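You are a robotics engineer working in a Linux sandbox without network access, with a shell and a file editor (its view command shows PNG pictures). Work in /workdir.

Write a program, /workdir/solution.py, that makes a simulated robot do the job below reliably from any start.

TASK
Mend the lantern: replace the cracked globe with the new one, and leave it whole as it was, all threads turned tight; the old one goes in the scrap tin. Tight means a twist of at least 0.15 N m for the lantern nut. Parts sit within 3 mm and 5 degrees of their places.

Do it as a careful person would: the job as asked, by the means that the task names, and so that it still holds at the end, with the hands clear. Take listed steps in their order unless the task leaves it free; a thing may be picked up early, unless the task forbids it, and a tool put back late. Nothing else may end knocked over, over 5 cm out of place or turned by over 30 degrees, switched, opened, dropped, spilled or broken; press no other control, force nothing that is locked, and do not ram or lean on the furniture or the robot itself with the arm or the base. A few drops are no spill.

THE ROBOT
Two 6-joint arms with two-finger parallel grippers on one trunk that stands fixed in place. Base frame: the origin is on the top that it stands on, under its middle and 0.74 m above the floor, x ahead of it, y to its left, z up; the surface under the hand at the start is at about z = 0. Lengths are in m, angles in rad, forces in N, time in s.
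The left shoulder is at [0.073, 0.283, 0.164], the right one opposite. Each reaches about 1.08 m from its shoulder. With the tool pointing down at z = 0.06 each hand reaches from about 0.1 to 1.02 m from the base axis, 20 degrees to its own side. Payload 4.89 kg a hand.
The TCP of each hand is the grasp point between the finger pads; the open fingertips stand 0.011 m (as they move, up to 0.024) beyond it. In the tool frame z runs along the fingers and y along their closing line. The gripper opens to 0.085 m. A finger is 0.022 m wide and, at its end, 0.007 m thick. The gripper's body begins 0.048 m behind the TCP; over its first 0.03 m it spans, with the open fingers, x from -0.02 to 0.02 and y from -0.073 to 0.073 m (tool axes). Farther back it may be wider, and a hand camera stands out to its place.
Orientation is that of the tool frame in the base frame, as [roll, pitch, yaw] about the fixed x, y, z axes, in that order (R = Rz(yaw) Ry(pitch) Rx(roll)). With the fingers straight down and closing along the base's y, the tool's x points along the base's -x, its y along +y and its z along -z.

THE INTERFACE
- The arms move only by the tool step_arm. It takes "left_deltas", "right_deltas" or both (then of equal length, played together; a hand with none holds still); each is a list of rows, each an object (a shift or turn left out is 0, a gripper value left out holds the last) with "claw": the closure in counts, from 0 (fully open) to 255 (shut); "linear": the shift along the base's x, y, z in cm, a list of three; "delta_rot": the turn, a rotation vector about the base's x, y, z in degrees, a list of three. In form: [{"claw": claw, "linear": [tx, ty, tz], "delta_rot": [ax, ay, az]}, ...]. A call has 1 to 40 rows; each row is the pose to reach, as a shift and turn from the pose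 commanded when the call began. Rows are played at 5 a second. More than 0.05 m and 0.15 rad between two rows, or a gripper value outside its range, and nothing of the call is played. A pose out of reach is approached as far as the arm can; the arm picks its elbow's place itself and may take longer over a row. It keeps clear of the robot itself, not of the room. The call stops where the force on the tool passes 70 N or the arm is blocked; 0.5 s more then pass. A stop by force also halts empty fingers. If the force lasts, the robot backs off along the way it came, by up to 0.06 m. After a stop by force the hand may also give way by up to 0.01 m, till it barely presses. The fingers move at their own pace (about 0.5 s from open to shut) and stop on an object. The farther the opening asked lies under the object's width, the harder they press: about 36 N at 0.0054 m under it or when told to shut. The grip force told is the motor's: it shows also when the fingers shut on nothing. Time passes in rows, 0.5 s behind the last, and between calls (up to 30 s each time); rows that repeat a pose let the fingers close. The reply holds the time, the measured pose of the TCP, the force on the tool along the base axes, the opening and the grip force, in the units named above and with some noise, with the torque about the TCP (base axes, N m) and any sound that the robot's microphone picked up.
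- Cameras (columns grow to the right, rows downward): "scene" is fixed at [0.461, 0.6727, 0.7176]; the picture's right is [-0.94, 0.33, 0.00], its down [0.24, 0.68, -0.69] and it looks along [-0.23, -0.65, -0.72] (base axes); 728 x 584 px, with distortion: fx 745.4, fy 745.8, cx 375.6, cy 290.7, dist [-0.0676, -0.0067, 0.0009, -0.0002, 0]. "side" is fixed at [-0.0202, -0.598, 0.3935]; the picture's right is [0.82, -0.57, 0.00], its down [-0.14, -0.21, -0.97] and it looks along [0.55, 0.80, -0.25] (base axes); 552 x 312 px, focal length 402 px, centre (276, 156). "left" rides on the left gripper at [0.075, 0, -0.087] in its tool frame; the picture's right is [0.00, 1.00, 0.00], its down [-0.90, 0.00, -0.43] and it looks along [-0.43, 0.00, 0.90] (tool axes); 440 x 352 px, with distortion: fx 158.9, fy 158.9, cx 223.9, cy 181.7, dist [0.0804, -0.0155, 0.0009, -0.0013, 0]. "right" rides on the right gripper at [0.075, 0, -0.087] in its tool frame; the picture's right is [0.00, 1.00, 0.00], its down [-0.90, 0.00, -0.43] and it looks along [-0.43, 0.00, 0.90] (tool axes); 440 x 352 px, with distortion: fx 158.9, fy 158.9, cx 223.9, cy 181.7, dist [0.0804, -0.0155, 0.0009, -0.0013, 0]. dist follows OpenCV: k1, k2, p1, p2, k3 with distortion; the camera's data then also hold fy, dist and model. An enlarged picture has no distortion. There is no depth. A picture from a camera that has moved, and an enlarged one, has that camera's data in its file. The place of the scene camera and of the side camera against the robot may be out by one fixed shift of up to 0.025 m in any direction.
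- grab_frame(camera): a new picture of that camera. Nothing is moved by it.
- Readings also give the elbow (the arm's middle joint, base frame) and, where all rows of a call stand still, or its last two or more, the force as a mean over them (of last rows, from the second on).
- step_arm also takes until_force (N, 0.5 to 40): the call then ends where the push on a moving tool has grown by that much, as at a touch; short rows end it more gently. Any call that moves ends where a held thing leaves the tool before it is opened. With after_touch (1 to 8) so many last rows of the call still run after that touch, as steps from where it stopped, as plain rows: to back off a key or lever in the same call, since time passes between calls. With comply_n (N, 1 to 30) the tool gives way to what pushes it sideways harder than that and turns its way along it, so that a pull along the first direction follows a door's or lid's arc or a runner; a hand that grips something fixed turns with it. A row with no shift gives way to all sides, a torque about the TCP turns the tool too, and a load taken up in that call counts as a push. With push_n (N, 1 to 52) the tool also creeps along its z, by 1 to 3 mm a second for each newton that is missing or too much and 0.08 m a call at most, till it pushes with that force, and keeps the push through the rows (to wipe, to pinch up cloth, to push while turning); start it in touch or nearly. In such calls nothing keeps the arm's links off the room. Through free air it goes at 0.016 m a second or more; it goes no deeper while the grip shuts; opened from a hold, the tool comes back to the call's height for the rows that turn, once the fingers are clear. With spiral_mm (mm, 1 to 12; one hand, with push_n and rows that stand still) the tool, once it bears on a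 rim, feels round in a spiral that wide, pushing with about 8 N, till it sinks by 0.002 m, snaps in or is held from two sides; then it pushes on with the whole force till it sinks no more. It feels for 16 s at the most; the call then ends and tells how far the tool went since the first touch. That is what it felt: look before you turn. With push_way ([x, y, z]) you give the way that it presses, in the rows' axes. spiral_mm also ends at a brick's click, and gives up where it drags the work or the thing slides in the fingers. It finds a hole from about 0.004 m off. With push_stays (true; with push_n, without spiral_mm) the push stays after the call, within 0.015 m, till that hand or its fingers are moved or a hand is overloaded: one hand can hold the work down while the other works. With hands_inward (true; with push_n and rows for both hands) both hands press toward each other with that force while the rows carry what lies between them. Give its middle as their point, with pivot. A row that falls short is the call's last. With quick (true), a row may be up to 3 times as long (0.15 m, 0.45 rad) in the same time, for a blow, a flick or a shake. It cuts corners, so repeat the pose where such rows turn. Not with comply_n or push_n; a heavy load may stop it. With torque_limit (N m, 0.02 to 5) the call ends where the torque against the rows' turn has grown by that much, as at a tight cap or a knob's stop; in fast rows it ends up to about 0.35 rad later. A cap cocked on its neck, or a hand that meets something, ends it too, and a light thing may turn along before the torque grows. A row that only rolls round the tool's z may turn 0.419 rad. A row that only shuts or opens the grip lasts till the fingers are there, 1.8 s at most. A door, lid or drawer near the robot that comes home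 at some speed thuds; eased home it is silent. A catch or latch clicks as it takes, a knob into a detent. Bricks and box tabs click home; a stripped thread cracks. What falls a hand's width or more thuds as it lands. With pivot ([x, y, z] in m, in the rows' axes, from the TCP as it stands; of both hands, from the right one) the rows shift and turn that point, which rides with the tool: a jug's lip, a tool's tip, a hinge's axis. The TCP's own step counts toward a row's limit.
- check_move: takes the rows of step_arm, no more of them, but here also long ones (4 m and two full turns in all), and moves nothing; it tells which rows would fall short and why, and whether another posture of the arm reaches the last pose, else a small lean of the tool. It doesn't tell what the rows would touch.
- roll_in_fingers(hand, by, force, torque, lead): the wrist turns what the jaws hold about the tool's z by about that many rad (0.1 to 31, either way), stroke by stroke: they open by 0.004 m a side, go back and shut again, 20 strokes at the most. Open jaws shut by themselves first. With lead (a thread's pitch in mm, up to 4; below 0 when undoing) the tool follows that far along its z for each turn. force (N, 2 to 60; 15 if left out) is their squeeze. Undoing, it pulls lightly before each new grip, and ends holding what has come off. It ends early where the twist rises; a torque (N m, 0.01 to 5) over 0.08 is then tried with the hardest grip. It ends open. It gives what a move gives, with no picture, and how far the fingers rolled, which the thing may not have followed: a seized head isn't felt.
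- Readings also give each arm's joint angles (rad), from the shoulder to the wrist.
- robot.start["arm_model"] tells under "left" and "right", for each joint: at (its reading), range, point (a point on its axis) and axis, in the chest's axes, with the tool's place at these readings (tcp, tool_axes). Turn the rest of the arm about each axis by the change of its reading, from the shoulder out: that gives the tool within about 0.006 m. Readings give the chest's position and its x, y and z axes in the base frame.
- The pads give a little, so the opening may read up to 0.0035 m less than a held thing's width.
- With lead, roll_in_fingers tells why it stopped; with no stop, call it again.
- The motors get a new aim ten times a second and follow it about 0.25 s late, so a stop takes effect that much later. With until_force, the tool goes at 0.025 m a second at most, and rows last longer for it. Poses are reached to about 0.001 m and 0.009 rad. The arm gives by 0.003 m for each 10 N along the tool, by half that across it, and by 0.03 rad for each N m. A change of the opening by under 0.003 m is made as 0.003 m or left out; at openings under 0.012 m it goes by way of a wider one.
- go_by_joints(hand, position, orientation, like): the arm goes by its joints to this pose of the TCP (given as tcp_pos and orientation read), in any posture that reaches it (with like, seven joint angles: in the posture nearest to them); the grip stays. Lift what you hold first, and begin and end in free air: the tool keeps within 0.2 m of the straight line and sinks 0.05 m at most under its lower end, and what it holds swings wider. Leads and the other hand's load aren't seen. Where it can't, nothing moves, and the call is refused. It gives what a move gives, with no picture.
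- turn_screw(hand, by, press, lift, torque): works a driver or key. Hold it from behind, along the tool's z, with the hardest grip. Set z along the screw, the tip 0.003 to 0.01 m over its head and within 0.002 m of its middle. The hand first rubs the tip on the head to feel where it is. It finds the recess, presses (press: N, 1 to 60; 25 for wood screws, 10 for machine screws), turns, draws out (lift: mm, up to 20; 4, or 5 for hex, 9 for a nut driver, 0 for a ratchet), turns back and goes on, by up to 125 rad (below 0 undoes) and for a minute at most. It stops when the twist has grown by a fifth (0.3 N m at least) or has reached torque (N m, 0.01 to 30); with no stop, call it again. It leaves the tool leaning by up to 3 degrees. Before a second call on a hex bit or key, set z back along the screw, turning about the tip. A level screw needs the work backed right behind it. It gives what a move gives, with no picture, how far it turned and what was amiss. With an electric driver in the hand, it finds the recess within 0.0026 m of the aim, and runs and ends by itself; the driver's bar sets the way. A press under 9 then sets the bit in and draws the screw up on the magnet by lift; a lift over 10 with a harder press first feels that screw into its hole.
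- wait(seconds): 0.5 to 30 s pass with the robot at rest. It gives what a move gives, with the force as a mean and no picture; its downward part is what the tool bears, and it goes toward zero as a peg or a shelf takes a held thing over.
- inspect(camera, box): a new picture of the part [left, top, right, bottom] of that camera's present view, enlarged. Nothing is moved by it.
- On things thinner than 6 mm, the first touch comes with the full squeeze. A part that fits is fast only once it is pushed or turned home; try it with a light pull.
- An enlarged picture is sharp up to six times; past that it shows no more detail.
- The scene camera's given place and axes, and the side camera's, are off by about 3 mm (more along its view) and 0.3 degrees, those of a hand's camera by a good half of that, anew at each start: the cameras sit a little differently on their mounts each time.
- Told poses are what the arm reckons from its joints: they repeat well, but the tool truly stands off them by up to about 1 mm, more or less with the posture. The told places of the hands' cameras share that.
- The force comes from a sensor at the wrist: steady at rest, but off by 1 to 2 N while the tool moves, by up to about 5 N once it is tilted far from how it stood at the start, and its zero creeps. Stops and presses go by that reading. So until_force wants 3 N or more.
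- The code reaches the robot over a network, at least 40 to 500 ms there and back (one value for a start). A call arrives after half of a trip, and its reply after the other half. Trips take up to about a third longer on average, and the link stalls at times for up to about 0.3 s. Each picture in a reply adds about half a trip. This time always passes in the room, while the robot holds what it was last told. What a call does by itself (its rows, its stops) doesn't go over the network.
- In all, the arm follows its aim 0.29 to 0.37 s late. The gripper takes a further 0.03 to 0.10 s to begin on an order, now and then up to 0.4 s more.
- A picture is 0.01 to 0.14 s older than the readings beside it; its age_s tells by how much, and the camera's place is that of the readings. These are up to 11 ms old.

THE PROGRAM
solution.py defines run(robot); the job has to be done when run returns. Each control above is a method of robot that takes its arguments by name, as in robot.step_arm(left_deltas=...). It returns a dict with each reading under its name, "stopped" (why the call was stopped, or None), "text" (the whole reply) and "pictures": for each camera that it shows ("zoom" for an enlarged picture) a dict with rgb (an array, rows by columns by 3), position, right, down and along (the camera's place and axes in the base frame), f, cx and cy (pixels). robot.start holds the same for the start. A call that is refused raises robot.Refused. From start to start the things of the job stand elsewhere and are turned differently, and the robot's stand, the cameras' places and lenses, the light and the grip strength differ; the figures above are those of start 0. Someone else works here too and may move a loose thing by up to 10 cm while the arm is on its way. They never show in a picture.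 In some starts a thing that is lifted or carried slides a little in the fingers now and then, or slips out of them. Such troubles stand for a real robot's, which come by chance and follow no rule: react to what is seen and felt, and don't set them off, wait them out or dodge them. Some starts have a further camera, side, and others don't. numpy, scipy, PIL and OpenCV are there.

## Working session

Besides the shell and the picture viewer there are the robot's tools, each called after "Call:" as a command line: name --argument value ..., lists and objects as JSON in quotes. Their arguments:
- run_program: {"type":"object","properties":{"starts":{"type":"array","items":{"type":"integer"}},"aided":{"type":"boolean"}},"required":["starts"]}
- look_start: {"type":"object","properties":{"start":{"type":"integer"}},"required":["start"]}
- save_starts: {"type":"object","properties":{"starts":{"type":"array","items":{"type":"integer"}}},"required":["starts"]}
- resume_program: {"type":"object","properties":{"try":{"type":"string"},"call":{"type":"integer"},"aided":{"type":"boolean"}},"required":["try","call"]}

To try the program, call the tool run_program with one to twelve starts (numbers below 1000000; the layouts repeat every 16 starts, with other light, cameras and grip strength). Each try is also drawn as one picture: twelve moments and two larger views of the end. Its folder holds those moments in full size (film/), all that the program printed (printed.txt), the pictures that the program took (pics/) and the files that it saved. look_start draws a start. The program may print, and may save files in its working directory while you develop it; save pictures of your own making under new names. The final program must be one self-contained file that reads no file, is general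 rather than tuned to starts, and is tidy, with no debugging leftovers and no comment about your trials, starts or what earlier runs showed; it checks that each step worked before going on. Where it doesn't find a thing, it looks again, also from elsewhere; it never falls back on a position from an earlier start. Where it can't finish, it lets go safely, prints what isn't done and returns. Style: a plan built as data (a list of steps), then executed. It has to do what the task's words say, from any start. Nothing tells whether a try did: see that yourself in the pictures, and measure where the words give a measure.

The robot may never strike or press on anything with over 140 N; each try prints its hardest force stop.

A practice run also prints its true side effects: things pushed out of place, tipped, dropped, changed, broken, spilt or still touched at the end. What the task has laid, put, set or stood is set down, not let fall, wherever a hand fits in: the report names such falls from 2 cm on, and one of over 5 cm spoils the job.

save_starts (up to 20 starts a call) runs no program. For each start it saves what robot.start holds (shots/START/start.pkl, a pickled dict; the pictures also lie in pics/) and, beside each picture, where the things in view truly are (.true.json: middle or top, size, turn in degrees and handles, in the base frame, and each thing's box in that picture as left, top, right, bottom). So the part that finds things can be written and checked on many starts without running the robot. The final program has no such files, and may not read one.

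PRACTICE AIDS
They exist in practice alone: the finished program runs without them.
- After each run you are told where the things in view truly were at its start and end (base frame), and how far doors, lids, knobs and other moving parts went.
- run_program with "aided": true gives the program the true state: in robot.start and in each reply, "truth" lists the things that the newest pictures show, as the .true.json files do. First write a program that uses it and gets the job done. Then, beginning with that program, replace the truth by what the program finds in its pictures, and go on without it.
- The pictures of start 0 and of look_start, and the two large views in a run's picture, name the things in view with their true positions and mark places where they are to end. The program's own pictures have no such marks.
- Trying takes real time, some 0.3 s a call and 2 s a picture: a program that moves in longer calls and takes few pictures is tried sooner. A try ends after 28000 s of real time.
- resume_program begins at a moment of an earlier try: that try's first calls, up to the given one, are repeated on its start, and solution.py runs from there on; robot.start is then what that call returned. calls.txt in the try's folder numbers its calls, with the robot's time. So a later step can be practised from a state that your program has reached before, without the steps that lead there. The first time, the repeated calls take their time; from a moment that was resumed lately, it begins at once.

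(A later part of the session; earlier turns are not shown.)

```bash
cd /workdir && cat src/e_job.py
```

```text
# ---------------------------------------------------------------- the job

ON_BOARD, ON_LANTERN, IN_TIN, IN_HAND = "on the board", "on the lantern", "in the tin", "in the hand"
HOVER = 0.055
STROKE = 92.0
FREE_YAWS = np.arange(-120, 31, 15)


@dataclass(frozen=True)
class Grip:
    """How a part is handled."""
    rise: float      # of the hand over the part's origin
    turn: float      # of the hand against the rods' line
    width: float
    opening: float
    squeeze: float   # the opening that is asked for to hold it
    entry: float     # how far it sinks into its seat after the first possible touch


NUT_GRIP = Grip(rise=0.0145, turn=0, width=0.028, opening=0.038, squeeze=0.022, entry=0.0065)
HOOD_GRIP = Grip(rise=0.0475, turn=90, width=0.0375, opening=0.056, squeeze=0.03, entry=0.0165)
GLOBE_GRIP = Grip(rise=-0.007, turn=0, width=0.054, opening=0.085, squeeze=0.05, entry=0.01)


@dataclass(eq=False)
class Thing:
    name: str
    shape: Shape
    place: str
    grip: Grip = None
    seat: Pose = None   # in the lantern's frame
    pose: Pose = None


def easy_yaw(yaw):
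    """Of a yaw and its opposite, the one in the middle of the wrist's range."""
    return wrap(yaw + 45, 180) - 45


class Job:
    def __init__(self, robot):
        self.hand, self.spare_hand = Hand(robot, "left"), Hand(robot, "right")
        self.lantern, self.tin = Thing("lantern", TANK, ON_BOARD), Thing("scrap tin", TIN, ON_BOARD)
        self.parts = {part.name: part for part in (
            Thing("first nut", NUT, ON_LANTERN, NUT_GRIP, upright([ROD_SPAN, 0, NUT_TIGHT])),
            Thing("second nut", NUT, ON_LANTERN, NUT_GRIP, upright([-ROD_SPAN, 0, NUT_TIGHT])),
            Thing("hood", HOOD, ON_LANTERN, HOOD_GRIP, upright([0, 0, HOOD_SEAT])),
            Thing("cracked globe", GLOBE, ON_LANTERN, GLOBE_GRIP, upright([0, 0, GLOBE_SEAT])),
            Thing("new globe", GLOBE, ON_BOARD, GLOBE_GRIP, upright([0, 0, GLOBE_SEAT])))}
        self.nuts = [part for part in self.parts.values() if part.shape is NUT]
        self.board = self.held = self.in_hand = None

    # ------------------------------------------------------------ where things are

    def standing(self, besides):
        """The things that stand by themselves, as far as they have been found."""
        return [thing for thing in (self.lantern, self.tin, *self.parts.values())
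                if thing.place in (ON_BOARD, IN_TIN) and thing.pose and thing is not besides]

    def mounted(self):
        return [part for part in self.parts.values() if part.place == ON_LANTERN]

    def shape_of(self, thing):
        """A thing's shape; the lantern's is that of what is uppermost on it."""
        if thing is not self.lantern:
            return thing.shape
        hooded = self.parts["hood"].place == ON_LANTERN
        edges = [] if hooded else [tank_edges(UP)]
        for part in self.mounted():
            if part.shape is NUT:
                edges.append(moved(circle(0.0142, 0.0, 40), part.seat))
            elif part.shape is HOOD or not hooded:
                edges.append(moved(part.shape.edges(UP), part.seat))
        patch = moved(HOOD.patch, self.parts["hood"].seat) if hooded else TANK.patch
        return replace(TANK, edges=lambda eye: np.vstack(edges), patch=patch)

    def note(self, thing, pose):
        thing.pose = pose
        if thing is self.lantern:
            thing.pose = upright(pose.position, easy_yaw(pose.yaw))
            for part in self.mounted():
                part.pose = thing.pose * part.seat

    def vacant(self, thing, points):
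        """Which of the points a loose thing could stand on."""
        free = self.board.behind_by(points) < 0.01
        for other in self.standing(thing):
            if other is self.lantern or other.shape is thing.shape:
                free &= np.linalg.norm((points - other.pose.position)[:, :2], axis=1) > other.shape.size
        return free

    def spot(self, thing, view, radius=0.012, turn=10.0):
        """Notes a thing's pose if the view shows it near where it is believed to be."""
        shape = self.shape_of(thing)
        allowed = (lambda points: self.vacant(thing, points)) if self.board and thing.place == ON_BOARD else None
        for pose, likeness in sightings(view, shape, thing.pose, radius, 180 if shape is NUT else turn, allowed)[:1]:
            if likeness > shape.likeness:
                self.note(thing, pose)
                return True
        return False

    def look_at(self, thing, margin=0.02):
        point = self.parts["hood"].seat.position[2] * 0.8 * UP if thing is self.lantern else 0
        return self.hand.look(thing.pose.position + point, thing.shape.size + margin)

    def overview(self, point, yaw=0.0, half=0.25):
        """A wide view of the board round a point."""
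        ahead = spin(yaw).apply([0.0, 0.0, 0.0])
        self.hand.travel(upright(at_height(point, SURVEY_HEIGHT) + ahead, yaw))
        return self.hand.look(at_height(point, 0.06), half)

    def search(self, thing):
        """Finds a thing that isn't where it was believed to be."""
        thing = self.lantern if thing.place == ON_LANTERN else thing
        last = thing.pose.position
        for point, yaw, radius in [(last, 0, 0.13), (last, -90, 0.13)] + [(point, 0, 0.6) for point in WORK_AREA]:
            if self.spot(thing, self.overview(point, yaw, 0.2), radius, 180):
                return
        raise Setback(f"the {thing.name} isn't in sight")

    def room(self, cylinders, positions, yaw, besides):
        """How clear of all else the cylinders (x, y, radius, bottom) stay when their frame is at each position."""
        least = np.full(len(positions), np.inf)
        for x, y, radius, bottom in cylinders:
            foot = positions + spin(yaw).apply([x, y, bottom])
            least = np.minimum(least, 0.025 + 0.4 * foot[:, 2] - radius - self.board.behind_by(foot))
            for other in self.standing(besides):
                for other_x, other_y, other_radius, top in other.shape.bulk:
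                    away = foot - other.pose.apply([other_x, other_y, top])
                    aside = np.linalg.norm(away[:, :2], axis=1) - radius - other_radius
                    least = np.minimum(least, np.maximum(aside, away[:, 2]))
        return least

    def first_reachable(self, choices):
        """Of (merit, position, yaw), the best hand pose that has room and is within reach."""
        for merit, position, yaw in sorted(choices, key=lambda choice: -choice[0])[:60]:
            if self.hand.reaches(upright(position, yaw)):
                return upright(position, yaw)
        raise Setback("the hand finds no room")

    def roomy_pose(self, part, position):
        """The hand's pose at a position, turned so that it keeps clear of all but the part."""
        yaws = [easy_yaw(part.pose.yaw + part.grip.turn)] if part.shape is HOOD else FREE_YAWS
        rooms = [self.room(hand_bulk(part.grip.opening), position[None], yaw, part)[0] for yaw in yaws]
        return self.first_reachable([(min(room, 0.03) - 2e-5 * abs(yaw + 45), position, yaw)
                                     for room, yaw in zip(rooms, yaws) if room > -0.004])

    def carried_bulk(self, part):
        drop = -part.grip.rise - part.shape.depth
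        return [(*spin(-part.grip.turn).apply([x, y, 0])[:2], radius, drop) for x, y, radius, _ in part.shape.bulk]

    def parking_pose(self, part):
        """The hand's pose for setting a part down on a free place of the board."""
        carried = self.carried_bulk(part)
        spots = level_grid(at_height(self.board.pose.position, BOARD_TOP + part.shape.depth + part.grip.rise), 0.34, 0.02)
        choices = []
        for yaw in FREE_YAWS[::2]:
            margin = np.min([self.board.inside_by(spots + spin(yaw).apply([x, y, 0])) - radius
                             for x, y, radius, _ in carried], axis=0)
            room = self.room(hand_bulk(part.grip.opening) + carried, spots, yaw, part)
            merit = (np.minimum(room, 0.035) + 0.5 * np.minimum(margin, 0.03) - 2e-5 * abs(yaw - self.hand.pose.yaw)
                     - 0.03 * np.linalg.norm(spots - self.lantern.pose.position, axis=1))
            fit = (room > 0.008) & (margin > 0.006)
            choices += [(value, spot, yaw) for value, spot in zip(merit[fit], spots[fit])]
        return self.first_reachable(choices)

    # ------------------------------------------------------------ getting ready

    def survey(self):
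        """Finds the lantern, the board, the new globe and the tin."""
        for hand in (self.spare_hand, self.hand):
            hand.rise(SURVEY_HEIGHT)
        self.spare_hand.move(upright([0.5, -0.45, SURVEY_HEIGHT]))
        self.board, views = None, []
        for thing in (self.lantern, self.parts["new globe"], self.tin):
            thing.pose = None
        for point in WORK_AREA:
            self.lantern.pose = upright(at_height(point, 0.0))
            if self.spot(self.lantern, self.overview(point), 0.25, 180):
                break
        else:
            raise Setback("the lantern isn't in sight")
        middle = self.lantern.pose.position
        views = [self.overview(middle + [0.03, aside, 0]) for aside in (0.14, -0.18)]
        self.board = Board(views, middle)
        for thing in (self.parts["new globe"], self.tin):
            thing.pose = upright(self.board.pose.position + thing.shape.depth * UP)
            found = [sighting for view in views for sighting in
                     sightings(view, thing.shape, thing.pose, 0.36, 180, lambda points: self.vacant(thing, points))]
            pose, likeness = max(found, key=lambda sighting: sighting[1], default=(None, 0))
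            if likeness > thing.shape.likeness:
                thing.pose = pose
            else:
                self.search(thing)

    def calibrate(self):
        """Finds how the camera really sits on the hand, from the nuts as seen from all round."""
        seen = []
        for yaw, height in ((0, 0.3), (90, 0.24), (45, 0.3), (-30, 0.24), (-75, 0.3), (-125, 0.24)):
            goal = upright(at_height(self.lantern.pose.position, height), yaw)
            if not self.hand.reaches(goal):
                continue
            self.hand.move(goal)
            view = self.hand.look(at_height(goal.position, NUT_TIGHT), 0.07)
            seen += [(view, number, view.project(nut.pose.position))
                     for number, nut in enumerate(self.nuts) if self.spot(nut, view)]

        def misfit(unknown):
            for view, _, _ in seen:
                view.remount(unknown[:6])
            apart = [view.on_level(pixel, NUT_TIGHT)[:2] - unknown[6:].reshape(2, 2)[number] for view, number, pixel in seen]
            return np.concatenate([unknown[:3] / 0.002, unknown[3:6] / 0.003, np.ravel(apart) / 0.00015])

        start = np.concatenate([np.zeros(6), *(nut.pose.position[:2] for nut in self.nuts)])
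        fit = least_squares(misfit, start, x_scale=0.001, loss="soft_l1")
        if len(seen) < 8 or np.sqrt(np.mean(fit.fun[6:] ** 2)) > 3:
            self.search(self.lantern)
            raise Setback("the views of the nuts don't agree")
        self.hand.mount_error = fit.x[:6]
        first, second = fit.x[6:].reshape(2, 2)
        self.note(self.lantern, upright(at_height((first + second) / 2, 0.0), heading(first - second)))

    # ------------------------------------------------------------ picking up

    def grasp_pose(self, part):
        position = part.pose.position + part.grip.rise * UP
        if part.place == ON_LANTERN:
            return upright(position, easy_yaw(self.lantern.pose.yaw + part.grip.turn))
        return self.roomy_pose(part, position)

    def reach_for(self, part):
        """Brings the open fingers round a part."""
        for _ in range(3):
            grasp = self.grasp_pose(part)
            self.hand.travel(grasp.raised(HOVER))
            self.hand.grip(part.grip.opening)
            if self.spot(part, self.look_at(part)):
                break
            self.search(part)
        else:
            raise Setback(f"the {part.name} isn't where it seemed to be")
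        yaw = grasp.yaw + wrap(part.pose.yaw + part.grip.turn - grasp.yaw, 180) * (part.shape is HOOD)
        grasp = upright(part.pose.position + part.grip.rise * UP, yaw)
        self.hand.move(grasp.raised(HOVER - 0.01))
        if self.hand.feel(grasp):
            raise Setback(f"the fingers met something on their way to the {part.name}")
        self.centre_on(part, yaw)

    def centre_on(self, part, yaw):
        """With the open fingers round a part, measures it closely and puts them just right."""
        view = self.look_at(part, 0.008)
        if not self.spot(part, view, 0.006):
            raise Setback(f"the {part.name} isn't between the fingers")
        if part.shape is NUT and part.place == ON_LANTERN:
            part.pose, _ = refine(view, NUT, part.pose, ANY_HEIGHT)
            part.seat = Pose(at_height(part.seat.position, part.pose.position[2]), part.seat.rotation)
        self.hand.settle(upright(part.pose.position + part.grip.rise * UP, yaw))

    def close_on(self, part):
        self.hand.grip(part.grip.squeeze)
        if not self.hand.holds(part.grip.width):
            raise Setback(f"the fingers didn't take the {part.name}")
        part.pose, _ = refine(self.look_at(part, 0.008), part.shape, part.pose)
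        self.held, self.in_hand = part, self.hand.pose.inverse() * part.pose

    def lift(self, part):
        if self.hand.feel(self.hand.pose.raised(part.grip.entry + 0.008), pace=0.002):
            self.held = None
            raise Setback(f"the {part.name} is stuck")
        part.place = IN_HAND
        self.hand.rise()

    def pick_up(self, part):
        if self.held is not part:
            self.reach_for(part)
            self.close_on(part)
            self.lift(part)

    def check_grip(self):
        """Measures how the held part lies in the fingers; tells whether it has slid."""
        part, hand = self.held, self.hand.pose
        expected = hand * self.in_hand
        view = self.hand.look(expected.position, part.shape.size + 0.012)
        pads, found = hand.apply([0, 0, -0.012]), []
        for pitch in range(-20, 21, 4):
            swing = Rotation.from_rotvec(hand.rotation.apply([0, pitch, 0]), degrees=True)
            guess = Pose(pads + swing.apply(expected.position - pads), swing * expected.rotation)
            found += [refine(view, part.shape, pose, (0.004, 0.002, 0.004, 1, 5), axes=hand.rotation)
                      for pose, _ in sightings(view, part.shape, guess, 0.014, 15 if part.shape is NUT else 5, count=1)]
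        pose, likeness = max(found, key=lambda sighting: sighting[1], default=(None, 0))
        if not self.hand.holds(part.grip.width) or likeness < 0.8 * part.shape.likeness:
            raise Setback(f"the {part.name} doesn't lie in the fingers as it should")
        slid = np.linalg.norm(pose.position - expected.position) > 0.0015 or (expected.inverse() * pose).tilt > 2
        if not slid:
            pose, _ = refine(view, part.shape, expected)
        self.in_hand = hand.inverse() * pose
        return slid

    # ------------------------------------------------------------ setting down

    def delivery_pose(self, target, yaw):
        """The hand's pose, near a yaw, that brings the held part upright to a target."""
        axis = self.in_hand.rotation.apply(UP)
        righting = Rotation.align_vectors([UP], [axis])[0]
        if self.held.shape is HOOD:
            yaw += wrap(target.yaw - yaw - Pose(axis, righting * self.in_hand.rotation).yaw, 180)
        rotation = spin(yaw) * righting
        return Pose(target.position - rotation.apply(self.in_hand.position), rotation)

    def set_down(self, target, yaw, entry=0.0):
        """Lowers the held part until it bears on its target, and lets go."""
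        part, gap = self.held, entry + 0.005
        self.check_grip()
        self.hand.travel(Pose(at_height(self.delivery_pose(target, yaw).position, self.hand.pose.position[2]),
                              self.delivery_pose(target, yaw).rotation))
        if self.hand.feel(self.delivery_pose(target, yaw).raised(gap)):
            raise Setback(f"the {part.name} met something on its way down")
        self.check_grip()
        goal = self.delivery_pose(target, yaw)
        self.hand.settle(goal.raised(gap))
        touched = self.hand.feel(goal.raised(-0.008), pace=0.0015)
        if entry and self.hand.pose.position[2] - goal.position[2] > 0.003:
            self.hand.play([{}] * 2, push_n=8, spiral_mm=3)
        if not touched or self.hand.pose.position[2] - goal.position[2] > 0.003:
            raise Setback(f"the {part.name} didn't come to rest at the right height")
        part.pose = upright(target.position, (self.hand.pose * self.in_hand).yaw)
        self.hand.grip(part.grip.opening)
        self.held = None
        self.hand.feel(self.hand.pose.raised(HOVER))

    def confirm(self, part, within):
        """Sees that a part stands where it was put."""
        view, wanted = self.look_at(part), part.pose
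        if not self.spot(part, view):
            raise Setback(f"the {part.name} isn't where it was put")
        pose, _ = refine(view, part.shape, part.pose, ANY_HEIGHT)
        if flat_distance(part.pose.position, wanted.position) > within or abs(pose.position[2] - wanted.position[2]) > 0.004:
            raise Setback(f"the {part.name} doesn't sit right")

    def put_aside(self, part):
        """Sets a part down on a free place of the board."""
        self.pick_up(part)
        for _ in range(3):
            goal = self.parking_pose(part)
            self.hand.travel(Pose(at_height(goal.position, CARRY_HEIGHT), goal.rotation))
            view = self.hand.look(goal.position, 0.2)
            for thing in self.standing(self.lantern):
                if not self.spot(thing, view):
                    self.spot(thing, view, 0.11, 180)
            bulk = hand_bulk(part.grip.opening) + self.carried_bulk(part)
            if self.room(bulk, goal.position[None], goal.yaw, part)[0] > 0.004:
                break
        else:
            raise Setback("the board has no free place")
        self.set_down(upright(goal.position - part.grip.rise * UP, goal.yaw - part.grip.turn), goal.yaw)
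        part.place = ON_BOARD
        self.confirm(part, 0.01)

    def look_before(self, thing, target, yaw):
        """With a part in the hand, measures the thing that it goes to; target gives the place on that thing."""
        for _ in range(3):
            self.hand.travel(upright(at_height(target(), CARRY_HEIGHT) + spin(yaw()).apply([0.025, 0, 0]), yaw()))
            if self.spot(thing, self.look_at(thing)):
                return
            self.search(thing)
        raise Setback(f"the {thing.name} isn't where it seemed to be")

    def discard(self, part):
        """Stands a part in the scrap tin."""
        self.pick_up(part)

        def middle():
            return at_height(self.tin.pose.position, TIN_FLOOR + part.shape.depth)

        def yaw():
            return self.roomy_pose(part, middle() + part.grip.rise * UP).yaw

        self.look_before(self.tin, middle, yaw)
        self.set_down(upright(middle()), yaw())
        part.place = IN_TIN
        self.confirm(part, 0.02)

    def fit(self, part):
        """Sets a part into its seat on the lantern."""
        self.pick_up(part)
        if part.shape is NUT:
            part.seat = upright(at_height(part.seat.position, NUT_LOOSE))

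        def seat():
            return self.lantern.pose.apply(part.seat.position)

        def yaw():
            return easy_yaw(self.lantern.pose.yaw + part.grip.turn)

        self.look_before(self.lantern, seat, yaw)
        target = self.lantern.pose * part.seat
        if part.shape is NUT:
            self.hand.move(upright(at_height(seat(), 0.228), yaw()))
            rod = Thing("rod", ROD, ON_LANTERN, pose=upright(at_height(seat(), ROD_TIP)))
            if not self.spot(rod, self.look_at(rod), 0.0025):
                raise Setback("the rod's tip isn't in sight")
            target = upright(at_height(rod.pose.position, NUT_LOOSE))
        self.set_down(target, yaw(), part.grip.entry)
        part.place = ON_LANTERN
        self.confirm(part, 0.003)

    # ------------------------------------------------------------ threads

    def wind(self, nut, way, **options):
        """Four strokes on the nut between the fingers, 1 to undo it and -1 to do it up; tells whether it went hard."""
        yaw = self.lantern.pose.yaw - way * STROKE / 2
        self.hand.move(upright(self.hand.pose.position, yaw))
        self.centre_on(nut, yaw)
        turns = [{"delta_rot": [0, 0, angle]} for angle in np.linspace(0, way * STROKE, 5)]
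        stroke = [{"claw": claw(0.024)}, *turns[1:], {**turns[-1], "claw": claw(nut.grip.opening)}, *turns[-2::-1]]
        return self.hand.play(4 * stroke, **options)

    def unscrew(self, nut):
        """Unscrews a nut and lifts it off its rod."""
        if nut.place != ON_LANTERN:
            return
        self.reach_for(nut)
        for _ in range(12):
            self.wind(nut, 1)
            if nut.pose.position[2] > NUT_LOOSE - 0.0008:
                break
        else:
            raise Setback(f"the {nut.name} doesn't come up")
        self.hand.move(upright(self.hand.pose.position, self.lantern.pose.yaw))
        self.centre_on(nut, self.lantern.pose.yaw)
        self.close_on(nut)
        self.lift(nut)

    def screw_down(self, nut):
        """Runs a nut down its thread until it meets the hood."""
        self.reach_for(nut)
        for _ in range(14):
            if self.wind(nut, -1, torque_limit=0.12):
                break
        self.hand.grip(nut.grip.opening)
        self.centre_on(nut, self.hand.pose.yaw)
        if nut.pose.position[2] > NUT_TIGHT + 0.0015:
            raise Setback(f"the {nut.name} isn't down on the hood")

    def tighten(self, nut):
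        """Turns a nut on in small steps until the wrist feels the twist that is wanted."""
        self.reach_for(nut)
        most = 0.0
        for _ in range(4):
            self.hand.move(upright(self.hand.pose.position, self.lantern.pose.yaw + STROKE / 2))
            self.centre_on(nut, self.hand.pose.yaw)
            idle = self.hand.read("moment")[2]
            self.hand.grip(0.0)
            for _ in range(30):
                self.hand.play([{"delta_rot": [0, 0, -2.5]}] * 3)
                most = max(most, self.hand.read("moment")[2] - idle)
                if most >= TWIST:
                    break
            self.hand.grip(nut.grip.opening)
            if most >= 1.3 * TIGHT:
                self.hand.move(upright(self.hand.pose.position, self.lantern.pose.yaw))
                print(f"The {nut.name} took a twist of {most:.2f} N m.")
                return
        raise Setback(f"the {nut.name} took a twist of only {most:.2f} N m")

    # ------------------------------------------------------------ ending, and going on after a setback

    def withdraw(self):
        self.hand.rise(SURVEY_HEIGHT)

    def recover(self):
        """Brings the hand clear, with the held part if it still has it."""
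        self.hand.play([{}])
        if self.held and not self.hand.holds(self.held.grip.width):
            lost, self.held = self.held, None
            if lost.place == IN_HAND:
                lost.place = ON_BOARD
                lost.pose = upright(at_height(self.hand.pose.position, BOARD_TOP + lost.shape.depth), lost.pose.yaw)
        if not self.held:
            self.hand.grip(min(FULL_OPENING, self.hand.read("grip_width") + 0.012))
        self.hand.rise()

    def carry_out(self, step):
        """Does a step of the plan, several times if need be; tells whether it is done."""
        for _ in range(TRIES):
            try:
                step.action(self, *(self.parts[name] for name in step.parts))
                return True
            except Setback as setback:
                print(f"Trying to {step.what}: {setback}.")
                self.recover()
        return False
```

```bash
cd /workdir && ls runs/ && ls runs/011_start3 | head -30 && wc -l runs/011_start3/log.txt && cut -c1-230 runs/011_start3/log.txt | sed -n 1,140p
```

```text
002_start0
003_start0
004_start0
005_start0
006_start0
007_start0
008_start0
009_start0
009_start1
009_start2
009_start3
009_start4
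009_start5
009_start7
009_start8
010_start0
010_start3
011_start0
011_start3
calls.txt
film
film.png
log.txt
pics
printed.txt
solution.py
state_00.pkl
state_01.pkl
state_02.pkl
state_03.pkl
state_04.pkl
state_05.pkl
state_06.pkl
state_07.pkl
state_08.pkl
state_09.pkl
state_10.pkl
1052 runs/011_start3/log.txt
[   0    0.0] STEP find the things cpu 0
[   1    4.1]       TRUE lantern tank [0.387, 0.216, 0.086] yaw -105.0 tilt 0 [0.012, 0.16]
[   1    4.1]       TRUE globe [0.457, 0.345, 0.057] yaw 139.0 tilt 0 [0.012, 0.102]
[   1    4.1]       TRUE lantern hood [0.387, 0.216, 0.17] yaw -105.0 tilt 0 [0.144, 0.196]
[   1    4.1]       TRUE lantern nut [0.4, 0.262, 0.155] yaw -105.0 tilt 0 [0.147, 0.163]
[   1    4.1]       TRUE lantern nut [0.375, 0.169, 0.155] yaw -105.0 tilt 0 [0.147, 0.163]
[   1    4.1]       TRUE cracked globe [0.387, 0.216, 0.097] yaw -105.0 tilt 0 [0.052, 0.142]
[   2    8.4]    arm 18  [0.36, 0.0996, 0.3799] yaw 0.0 F [0.3, -0.4, 1.4] Mz 0.01 w 0.0853 g 0.0  
[   2    8.4]       TRUE scrap tin [0.352, 0.014, 0.025] yaw -14.0 tilt 0 [0.012, 0.037]
[   2    8.4]       TRUE lantern work board [0.355, 0.144, 0.006] yaw -93.0 tilt 0 [0.0, 0.012]
[   3    8.4]    picture 1 [99, 39, 348, 237]
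[   3    8.4]   spot lantern . 0.2500 180 -> True ([0.3867 0.2177 0.    ] y-104.9 t0.0) [0.64, 0.63, 0.34]
[   4   12.8]    arm 10  [0.4166, 0.358, 0.38] yaw 0.0 F [-0.2, -0.9, 0.5] Mz 0.0 w 0.0853 g 0.0  
[   5   12.8]    picture 2 [99, 39, 347, 237]
[   6   15.9]    arm 12  [0.4167, 0.0379, 0.38] yaw 0.0 F [0.0, 0.0, 1.0] Mz 0.0 w 0.0853 g 0.0  
[   7   15.9]    picture 3 [99, 39, 347, 237]
[   7   15.9]   board ([0.3541 0.1466 0.012 ] y-3.2 t0.0) [0.1296 0.3085] globe ([0.4567 0.347  0.102 ] y-0.0 t0.0) tin ([0.3516 0.0166 0.037 ] y-14.1 t0.0)
[   7   15.9] STEP calibrate the hand's camera cpu 12
[   8   15.9]    check every row is in reach
[   9   28.1]    arm 8  [0.3869, 0.2173, 0.2999] yaw 0.0 F [0.3, -0.6, 1.6] Mz 0.0 w 0.0853 g 0.0  
[  10   28.1]    picture 4 [164, 114, 283, 209]
[  10   28.1]   spot first nut . -> True ([0.3745 0.1714 0.163 ] y-89.8 t0.0) [0.94, 0.94, 0.93]
[  10   28.1]   spot second nut . -> True ([0.3992 0.2641 0.163 ] y-90.0 t0.0) [0.93, 0.72, 0.72]
[  11   28.1]    check every row is in reach
[  12   31.8]    arm 14  [0.3869, 0.2178, 0.24] yaw 90.0 F [-0.2, -0.3, 1.1] Mz 0.02 w 0.0853 g 0.1  
[  13   31.8]    picture 5 [146, 117, 300, 240]
[  13   31.8]   spot first nut . -> True ([0.374  0.1679 0.163 ] y-90.1 t0.0) [0.94, 0.94, 0.67]
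[  13   31.8]   spot second nut . -> True ([0.3985 0.2608 0.163 ] y-89.8 t0.0) [0.89, 0.88, 0.88]
[  14   31.8]    check every row is in reach
[  15   34.4]    arm 8  [0.3862, 0.2181, 0.3001] yaw 44.9 F [-0.1, -0.1, 0.8] Mz 0.0 w 0.0853 g 0.2  
[  16   34.4]    picture 6 [164, 114, 282, 209]
[  16   34.4]   spot first nut . -> True ([0.3735 0.1698 0.163 ] y-89.9 t0.0) [0.95, 0.95, 0.7]
[  16   34.4]   spot second nut . -> True ([0.3982 0.2627 0.163 ] y-89.5 t0.0) [0.92, 0.77, 0.76]
[  17   34.4]    check every row is in reach
[  18   37.7]    arm 12  [0.3869, 0.2172, 0.2402] yaw -30.0 F [-0.5, -0.1, 1.0] Mz 0.02 w 0.0853 g 0.0  
[  19   37.7]    picture 7 [146, 116, 300, 240]
[  19   37.7]   spot first nut . -> True ([0.3749 0.172  0.163 ] y-90.3 t0.0) [0.94, 0.94, 0.82]
[  19   37.7]   spot second nut . -> True ([0.3994 0.2646 0.163 ] y-90.0 t0.0) [0.94, 0.94, 0.94]
[  20   37.7]    check every row is in reach
[  21   40.3]    arm 8  [0.3865, 0.2176, 0.2996] yaw -75.0 F [-0.8, -0.1, 0.5] Mz -0.02 w 0.0853 g 0.0  
[  22   40.3]    picture 8 [164, 113, 283, 208]
[  22   40.3]   spot first nut . -> True ([0.377  0.1713 0.163 ] y-90.1 t0.0) [0.91, 0.9, 0.77]
[  22   40.3]   spot second nut . -> True ([0.4014 0.2641 0.163 ] y-90.0 t0.0) [0.96, 0.95, 0.17]
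[  23   40.3]    check every row is in reach
[  24   43.0]    arm 9  [0.3873, 0.2179, 0.2405] yaw -125.2 F [-0.2, 0.4, 0.9] Mz 0.01 w 0.0853 g 0.0  
[  25   43.0]    picture 9 [146, 117, 299, 240]
[  25   43.0]   spot first nut . -> True ([0.3781 0.1697 0.163 ] y-89.9 t0.0) [0.87, 0.86, 0.71]
[  25   43.0]   spot second nut . -> True ([0.4027 0.2625 0.163 ] y-90.1 t0.0) [0.92, 0.92, 0.16]
[  25   43.0]   residuals [-0.8  1.2 -0.1  1.6 -0.1  0.1  0.7  0.5  1.1  0.5  0.1 -0.3 -0.1  0.3  0.2 -0.1  0.5 -0.1 -1.3  0.1 -1.4 -0.2 -0.4  1.  -0.9  0.3  0.3 -1.4  0.4 -1.1]
[  25   43.0]   mount [-1.6909  2.4225 -0.1867  4.8392 -0.2081  0.2717] ([0.388  0.2159 0.    ] y-104.9 t0.0)
[  25   43.0] STEP unscrew the first nut cpu 13
[  26   44.3]    arm 2  [0.3868, 0.218, 0.2548] yaw -125.1 F [-0.7, -0.4, 0.0] Mz -0.02 w 0.0853 g 0.0  
[  27   45.8]    arm 4  [0.3759, 0.1699, 0.255] yaw -104.9 F [0.5, 0.2, 1.0] Mz 0.0 w 0.0853 g 0.0  
[  28   47.1]    arm 3  [0.3752, 0.1695, 0.2326] yaw -104.9 F [-0.2, -0.8, 1.2] Mz 0.01 w 0.0853 g 0.1  
[  29   48.6]    arm 2  [0.3752, 0.1695, 0.2326] yaw -104.9 F [0.0, -0.9, 1.4] Mz 0.01 w 0.0384 g 0.1  
[  30   48.6]    picture 10 [184, 149, 262, 212]
[  30   48.6]   spot first nut . -> True ([0.3757 0.1695 0.163 ] y-119.5 t0.0) [0.91, 0.66, 0.65]
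[  31   49.8]    arm 2  [0.376, 0.1701, 0.2219] yaw -104.9 F [0.0, -0.7, 0.9] Mz 0.02 w 0.0384 g 0.0  
[  32   52.5]    arm 10 {'until_force': 4.0} [0.3756, 0.1687, 0.1777] yaw -104.9 F [-1.1, -0.3, 1.4] Mz 0.02 w 0.0384 g 0.1  
[  33   52.5]    picture 11 [185, 180, 260, 240]
[  33   52.5]   spot first nut . 0.0060 -> True ([0.3755 0.1693 0.163 ] y-119.8 t0.0) [0.92, 0.67, 0.67]
[  34   53.8]    arm 2  [0.376, 0.1699, 0.1784] yaw -104.9 F [-0.3, -0.8, 1.5] Mz 0.0 w 0.0384 g 0.1  
[  35   54.8]    arm 2  [0.3761, 0.1699, 0.1784] yaw -104.9 F [-0.4, -1.0, 1.4] Mz 0.0 w 0.0384 g 0.0  
[  36   55.9]    arm 2  [0.3754, 0.1695, 0.1785] yaw -104.9 F [0.1, -1.1, 1.3] Mz 0.0 w 0.0384 g 0.1  
[  37   57.0]    arm 2  [0.3754, 0.1695, 0.1785] yaw -104.9 F [-0.1, -1.3, 1.3] Mz 0.0 w 0.0384 g 0.1  
[  37   57.0]   centre_on first nut -104.8622 -> None ([0.3756 0.1698 0.1638] y-119.9 t0.0)
[  38   59.3]    arm 8  [0.3749, 0.1699, 0.1783] yaw -150.7 F [-0.6, -0.6, 1.2] Mz 0.0 w 0.0388 g 0.1  
[  39   59.3]    picture 12 [186, 181, 261, 241]
[  39   59.3]   spot first nut . 0.0060 -> True ([0.3759 0.1698 0.1638] y-120.1 t0.0) [0.94, 0.94, 0.94]
[  40   60.5]    arm 2  [0.3763, 0.1696, 0.1785] yaw -150.7 F [-0.5, -0.8, 1.2] Mz 0.0 w 0.0384 g 0.0  
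[  41   61.6]    arm 2  [0.3757, 0.1705, 0.1785] yaw -150.7 F [-0.7, -0.3, 0.6] Mz 0.01 w 0.0384 g 0.1  
[  42   62.7]    arm 2  [0.3762, 0.1696, 0.1784] yaw -151.2 F [-0.4, -0.1, 0.9] Mz 0.01 w 0.0384 g 0.1  
[  43   63.8]    arm 2  [0.3762, 0.1696, 0.1783] yaw -150.7 F [0.1, 0.0, 1.6] Mz 0.0 w 0.0384 g 0.1  
[  43   63.8]   centre_on first nut -150.8622 -> None ([0.3761 0.1699 0.1641] y-119.9 t0.0)
[  44   75.3]    arm 40  [0.3765, 0.1703, 0.1788] yaw -151.0 F [0.4, -0.7, 0.7] Mz 0.0 w 0.0381 g 0.2  
[  44   75.3]       TRUE lantern tank [0.387, 0.214, 0.086] yaw -104.0 tilt 0 [0.012, 0.16]
[  44   75.3]       TRUE lantern hood [0.387, 0.214, 0.17] yaw -104.0 tilt 0 [0.144, 0.196]
[  44   75.3]       TRUE lantern nut [0.399, 0.261, 0.155] yaw -104.0 tilt 0 [0.147, 0.163]
[  44   75.3]       TRUE lantern nut [0.375, 0.168, 0.156] yaw -172.0 tilt 0 [0.148, 0.164]
[  44   75.3]       TRUE cracked globe [0.387, 0.215, 0.097] yaw -104.0 tilt 0 [0.052, 0.142]
[  45   76.5]    arm 2  [0.3764, 0.1703, 0.1787] yaw -150.9 F [0.6, -0.7, 0.3] Mz 0.0 w 0.0381 g 0.1  
[  46   76.5]    picture 13 [185, 182, 260, 242]
[  46   76.5]   spot first nut . 0.0060 -> True ([0.376  0.168  0.1641] y-127.3 t0.0) [0.95, 0.94, 0.94]
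[  47   77.7]    arm 2  [0.3768, 0.1683, 0.1798] yaw -150.4 F [0.3, -0.1, 0.6] Mz 0.01 w 0.0381 g 0.0  
[  48   78.8]    arm 2  [0.3768, 0.1683, 0.1797] yaw -150.9 F [0.1, -0.1, 0.7] Mz 0.0 w 0.0381 g 0.1  
[  49   79.9]    arm 2  [0.3759, 0.1676, 0.1785] yaw -150.9 F [0.4, 0.0, 0.5] Mz -0.01 w 0.0381 g 0.1  
[  50   81.0]    arm 2  [0.3768, 0.1682, 0.1797] yaw -150.9 F [0.0, 0.1, 0.1] Mz 0.0 w 0.0381 g 0.1  
[  50   81.0]   centre_on first nut -150.8622 -> None ([0.3765 0.1683 0.1649] y-127.0 t0.0)
[  51   92.9]    arm 40  [0.3766, 0.169, 0.1799] yaw -151.2 F [-0.2, -0.1, 0.7] Mz 0.01 w 0.0384 g 0.0  
[  51   92.9]       TRUE lantern tank [0.387, 0.213, 0.086] yaw -103.0 tilt 0 [0.012, 0.16]
[  51   92.9]       TRUE lantern hood [0.387, 0.213, 0.17] yaw -103.0 tilt 0 [0.144, 0.196]
[  51   92.9]       TRUE lantern nut [0.398, 0.259, 0.155] yaw -103.0 tilt 0 [0.147, 0.163]
[  51   92.9]       TRUE lantern nut [0.376, 0.166, 0.157] yaw 131.0 tilt 0 [0.149, 0.165]
[  51   92.9]       TRUE cracked globe [0.387, 0.213, 0.097] yaw -103.0 tilt 0 [0.052, 0.142]
[  52   94.0]    arm 2  [0.3766, 0.1689, 0.1799] yaw -150.6 F [0.3, -0.2, 0.3] Mz 0.01 w 0.0384 g 0.2  
[  53   94.0]    picture 14 [186, 181, 261, 241]
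[  53   94.0]   spot first nut . 0.0060 -> True ([0.377  0.1663 0.1649] y-124.9 t0.0) [0.93, 0.92, 0.92]
[  54   95.2]    arm 2  [0.3774, 0.166, 0.18] yaw -151.1 F [-0.3, -0.8, 0.2] Mz 0.0 w 0.0384 g 0.1  
[  55   96.3]    arm 2  [0.3776, 0.1673, 0.1801] yaw -150.6 F [-0.5, -0.9, 0.2] Mz 0.0 w 0.0384 g 0.0  
[  56   97.4]    arm 2  [0.3774, 0.1662, 0.1806] yaw -151.2 F [-0.2, 0.1, 0.7] Mz 0.01 w 0.0384 g 0.2  
[  57   98.5]    arm 2  [0.3781, 0.167, 0.1806] yaw -150.6 F [0.2, 0.1, 1.0] Mz 0.0 w 0.0384 g 0.1  
[  57   98.5]   centre_on first nut -150.8622 -> None ([0.3776 0.1666 0.1658] y-124.0 t0.0)
[  58  110.0]    arm 40  [0.3782, 0.1672, 0.1801] yaw -150.7 F [-0.2, 0.0, 0.2] Mz 0.0 w 0.0384 g 0.1  
[  58  110.0]       TRUE lantern tank [0.388, 0.212, 0.086] yaw -102.0 tilt 0 [0.012, 0.16]
[  58  110.0]       TRUE lantern hood [0.388, 0.212, 0.17] yaw -102.0 tilt 0 [0.144, 0.196]
[  58  110.0]       TRUE lantern nut [0.398, 0.259, 0.155] yaw -102.0 tilt 0 [0.147, 0.163]
[  58  110.0]       TRUE lantern nut [0.377, 0.165, 0.158] yaw 83.0 tilt 0 [0.15, 0.166]
[  58  110.0]       TRUE cracked globe [0.387, 0.212, 0.097] yaw -102.0 tilt 0 [0.052, 0.142]
[  59  111.1]    arm 2  [0.3783, 0.1671, 0.1801] yaw -150.6 F [0.0, 0.1, 0.2] Mz 0.01 w 0.0384 g 0.0  
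[  60  111.1]    picture 15 [185, 182, 260, 242]
[  60  111.1]   spot first nut . 0.0060 -> True ([0.3779 0.165  0.1658] y-111.7 t0.0) [0.93, 0.92, 0.92]
[  61  112.3]    arm 2  [0.3782, 0.165, 0.1809] yaw -151.1 F [0.2, -1.0, 0.9] Mz 0.0 w 0.0384 g 0.1  
[  62  113.4]    arm 2  [0.3784, 0.1649, 0.182] yaw -150.6 F [-0.1, -0.2, 0.8] Mz 0.01 w 0.0384 g 0.3  
[  63  114.5]    arm 2  [0.3777, 0.1658, 0.181] yaw -151.1 F [-0.8, 0.2, 0.7] Mz 0.0 w 0.0384 g 0.1  
[  64  115.6]    arm 2  [0.3788, 0.1656, 0.1808] yaw -150.7 F [0.0, -0.8, 1.7] Mz 0.01 w 0.0384 g 0.0  
[  64  115.6]   centre_on first nut -150.8622 -> None ([0.3784 0.1653 0.1666] y-112.0 t0.0)
[  65  127.5]    arm 40  [0.3789, 0.1654, 0.1812] yaw -150.7 F [0.2, -0.7, 0.3] Mz 0.0 w 0.0384 g 0.1  
[  65  127.5]       TRUE lantern tank [0.388, 0.21, 0.086] yaw -101.0 tilt 0 [0.012, 0.16]
[  65  127.5]       TRUE lantern hood [0.388, 0.21, 0.17] yaw -101.0 tilt 0 [0.144, 0.196]
[  65  127.5]       TRUE lantern nut [0.397, 0.257, 0.155] yaw -101.0 tilt 0 [0.147, 0.163]
[  65  127.5]       TRUE lantern nut [0.378, 0.163, 0.159] yaw 39.0 tilt 0 [0.151, 0.167]
[  65  127.5]       TRUE cracked globe [0.387, 0.211, 0.097] yaw -101.0 tilt 0 [0.052, 0.142]
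[  66  128.6]    arm 2  [0.3788, 0.1654, 0.1811] yaw -150.6 F [0.3, 0.4, 0.6] Mz 0.0 w 0.0384 g 0.2  
[  67  128.6]    picture 16 [185, 182, 260, 242]
[  67  128.6]   spot first nut . 0.0060 -> True ([0.3786 0.1636 0.1666] y-98.1 t0.0) [0.9, 0.9, 0.88]
[  68  129.8]    arm 2  [0.3789, 0.1631, 0.1821] yaw -151.1 F [-0.8, -0.7, 1.3] Mz 0.01 w 0.0384 g 0.0  
[  69  130.9]    arm 2  [0.3795, 0.1647, 0.1818] yaw -151.1 F [0.2, -0.7, 1.1] Mz 0.0 w 0.0384 g 0.1  
[  70  132.0]    arm 2  [0.3798, 0.164, 0.1821] yaw -150.6 F [-0.7, -0.9, 0.4] Mz 0.01 w 0.0384 g 0.0  
[  71  133.1]    arm 2  [0.3791, 0.1633, 0.182] yaw -150.6 F [-0.4, -0.5, 0.9] Mz 0.01 w 0.0384 g 0.1  
[  71  133.1]   centre_on first nut -150.8622 -> None ([0.3792 0.1639 0.1676] y-96.4 t0.0)
[  72  144.8]    arm 40  [0.3786, 0.1638, 0.1819] yaw -151.0 F [0.0, -0.7, 1.1] Mz 0.0 w 0.0384 g 0.0  
[  72  144.8]       TRUE lantern nut [0.378, 0.163, 0.16] yaw -5.0 tilt 0 [0.152, 0.168]
[  73  145.9]    arm 2  [0.3786, 0.1638, 0.1819] yaw -150.9 F [0.3, -0.5, 0.8] Mz 0.0 w 0.0384 g 0.1  
[  74  145.9]    picture 17 [186, 181, 261, 241]
[  74  145.9]   spot first nut . 0.0060 -> True ([0.3787 0.1636 0.1676] y-109.8 t0.0) [0.95, 0.95, 0.95]
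[  75  147.1]    arm 2  [0.379, 0.1631, 0.1829] yaw -150.9 F [0.1, -0.2, 0.7] Mz 0.0 w 0.0384 g 0.1  
[  76  148.2]    arm 2  [0.3794, 0.1644, 0.1829] yaw -150.9 F [-0.3, -0.1, 1.4] Mz 0.0 w 0.0384 g 0.1  
[  77  149.3]    arm 2  [0.3785, 0.1638, 0.1829] yaw -150.9 F [-0.6, 0.0, 0.8] Mz 0.0 w 0.0384 g 0.1  
[  78  150.4]    arm 2  [0.3797, 0.1634, 0.1829] yaw -150.9 F [-0.3, -0.3, 0.4] Mz 0.01 w 0.0384 g 0.1  
[  78  150.4]   centre_on first nut -150.8622 -> None ([0.3791 0.1638 0.1683] y-110.3 t0.0)
```

```bash
cd /workdir && cat t_lib.py mont.py truth.py && ls runs/011_start3/pics | head -20 && ls runs/011_start3/pics | wc -l
```

```text
import sys,time,pickle
for f in ('a_head','b_vision','c_shapes'): exec(open(f'/workdir/src/{f}.py').read())
from truth import truth
from mont import mont
np.set_printoptions(precision=4,suppress=True,linewidth=200)
L=lambda t,r='007_start0':pickle.load(open(f'/workdir/runs/{r}/pk_{t}.pkl','rb'))
def draw(v,shape,pose,k=2,crop=None):
    im=cv2.resize(v.picture['rgb'][:,:,::-1],None,fx=k,fy=k,interpolation=cv2.INTER_CUBIC)
    E=shape.edges(pose.inverse().apply(v.position)) if hasattr(shape,'edges') else shape
    px=(v.project(pose.apply(E[:,:3]))+0.5)*k-0.5
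    for p in px: cv2.circle(im,(int(round(p[0]*16)),int(round(p[1]*16))),16,(255,255,0),-1,cv2.LINE_AA,4)
    if crop:
        lo=np.maximum(px.min(0)-crop,0).astype(int); hi=(px.max(0)+crop).astype(int); im=im[lo[1]:hi[1],lo[0]:hi[0]]
    return im
import cv2, numpy as np, sys, os
def mont(files,out,cols=3,w=520,h=416):
    ims=[]
    for f in files:
        im=cv2.imread(f) if isinstance(f,str) else f
        s=min(w/im.shape[1],h/im.shape[0])
        im=cv2.resize(im,None,fx=s,fy=s,interpolation=cv2.INTER_CUBIC if s>1 else cv2.INTER_AREA)
        c=np.zeros((h,w,3),np.uint8); c[:im.shape[0],:im.shape[1]]=im[:h,:w]
        if isinstance(f,str): cv2.putText(c,os.path.basename(f)[:-4],(4,16),0,0.55,(0,255,255),1)
        ims.append(c)
    while len(ims)%cols: ims.append(np.zeros((h,w,3),np.uint8))
    cv2.imwrite(out,np.vstack([np.hstack(ims[i:i+cols]) for i in range(0,len(ims),cols)]))
if __name__=='__main__':
    cols=int(sys.argv[1]); w=int(sys.argv[2])
    mont(sys.argv[3:],'pics/m.png',cols,w,int(w*0.8))
import json,glob,sys
def truth(i):
    out={}
    for f in sorted(glob.glob(f'shots/{i}/pics/*.true.json')):
        for t in json.load(open(f))['things']:
            if 'centre' not in t: continue
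            k=(t['name'],tuple(t['centre']))
            out[k]=t
    return list(out.values())
if __name__=='__main__':
  for i in sys.argv[1:]:
    print('--',i)
    for t in sorted(truth(i),key=lambda t:t['name']):
        if 'size' in t: print('  ',t['name'],t['centre'],t['size'],t['yaw'],t['foot_top_z'])
000_left.json
000_left.png
000_right.json
000_right.png
000_scene.json
000_scene.png
000_side.json
000_side.png
004_zoom.json
004_zoom.png
006_zoom.json
006_zoom.png
009_zoom.json
009_zoom.png
013_zoom.json
013_zoom.png
017_zoom.json
017_zoom.png
020_zoom.json
020_zoom.png
272
```

```bash
cd /workdir && grep -n "picture 5[4-9] \|picture 11[2-7] " runs/011_start3/log.txt; grep -n "STEP\|PRINT" runs/011_start3/log.txt | cut -c1-200; cat runs/011_start3/pics/004_zoom.json
```

```text
484:[ 256  492.6]    picture 54 [181, 180, 264, 246]
490:[ 259  503.2]    picture 55 [182, 180, 265, 247]
503:[ 266  513.2]    picture 56 [184, 151, 262, 214]
514:[ 274  526.5]    picture 57 [184, 150, 263, 213]
518:[ 277  530.7]    picture 58 [185, 182, 260, 242]
527:[ 283  536.5]    picture 59 [187, 182, 262, 242]
896:[ 482  822.4]    picture 112 [185, 182, 260, 242]
904:[ 486  831.4]    picture 113 [138, 38, 306, 173]
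908:[ 488  832.9]    picture 114 [186, 151, 261, 211]
910:[ 489  832.9]    picture 115 [181, 177, 267, 245]
914:[ 491  835.7]    picture 116 [181, 177, 266, 245]
928:[ 496  859.2]    picture 117 [185, 141, 270, 209]
1:[   0    0.0] STEP find the things cpu 0
18:[   7   15.9] STEP calibrate the hand's camera cpu 12
51:[  25   43.0] STEP unscrew the first nut cpu 13
176:[  93  189.1] STEP put the first nut aside cpu 14
207:[ 107  212.2] STEP unscrew the second nut cpu 14
318:[ 172  353.9] PRINT Trying to unscrew the second nut: the second nut is stuck.
363:[ 199  396.6] STEP put the second nut aside cpu 15
391:[ 211  418.7] PRINT Trying to put the second nut aside: the second nut didn't come to rest at the right height.
420:[ 225  441.7] PRINT Trying to put the second nut aside: the second nut didn't come to rest at the right height.
444:[ 236  461.8] PRINT Trying to put the second nut aside: the second nut didn't come to rest at the right height.
469:[ 249  483.8] PRINT Trying to put the second nut aside: the second nut didn't come to rest at the right height.
505:[ 266  513.2] PRINT Trying to put the second nut aside: the second nut isn't where it was put.
564:[ 300  565.9] STEP put the hood aside cpu 20
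612:[ 326  608.1] STEP put the cracked globe in the tin cpu 21
674:[ 360  653.2] PRINT Trying to put the cracked globe in the tin: the scrap tin isn't where it seemed to be.
715:[ 379  675.7] PRINT Trying to put the cracked globe in the tin: the scrap tin isn't where it seemed to be.
753:[ 398  697.6] PRINT Trying to put the cracked globe in the tin: the scrap tin isn't where it seemed to be.
789:[ 416  723.9] STEP seat the new globe cpu 44
830:[ 439  762.4] STEP put the hood back cpu 45
879:[ 470  808.6] STEP set the first nut on its rod cpu 46
930:[ 496  859.2] PRINT Trying to set the first nut on its rod: the first nut doesn't sit right.
952:[ 512  876.9] PRINT Trying to set the first nut on its rod: the first nut is stuck.
979:[ 528  894.1] PRINT Trying to set the first nut on its rod: the first nut is stuck.
1001:[ 544  911.5] PRINT Trying to set the first nut on its rod: the first nut is stuck.
1025:[ 560  928.6] PRINT Trying to set the first nut on its rod: the first nut is stuck.
1048:[ 576  946.2] PRINT Trying to set the first nut on its rod: the first nut is stuck.
1052:[ 579  950.3] PRINT Not done: set the first nut on its rod; screw the first nut down; set the second nut on its rod; screw the second nut down; tighten the first nut; tighten the second nut; take
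{"position": [0.2858, 0.1001, 0.4675], "right": [-0.0, 1.0, 0.0006], "down": [0.9028, -0.0002, 0.4302], "along": [0.4302, 0.0006, -0.9028], "f": 292.0, "cx": 219.9, "cy": 250.0, "age_s": 0.042}
```

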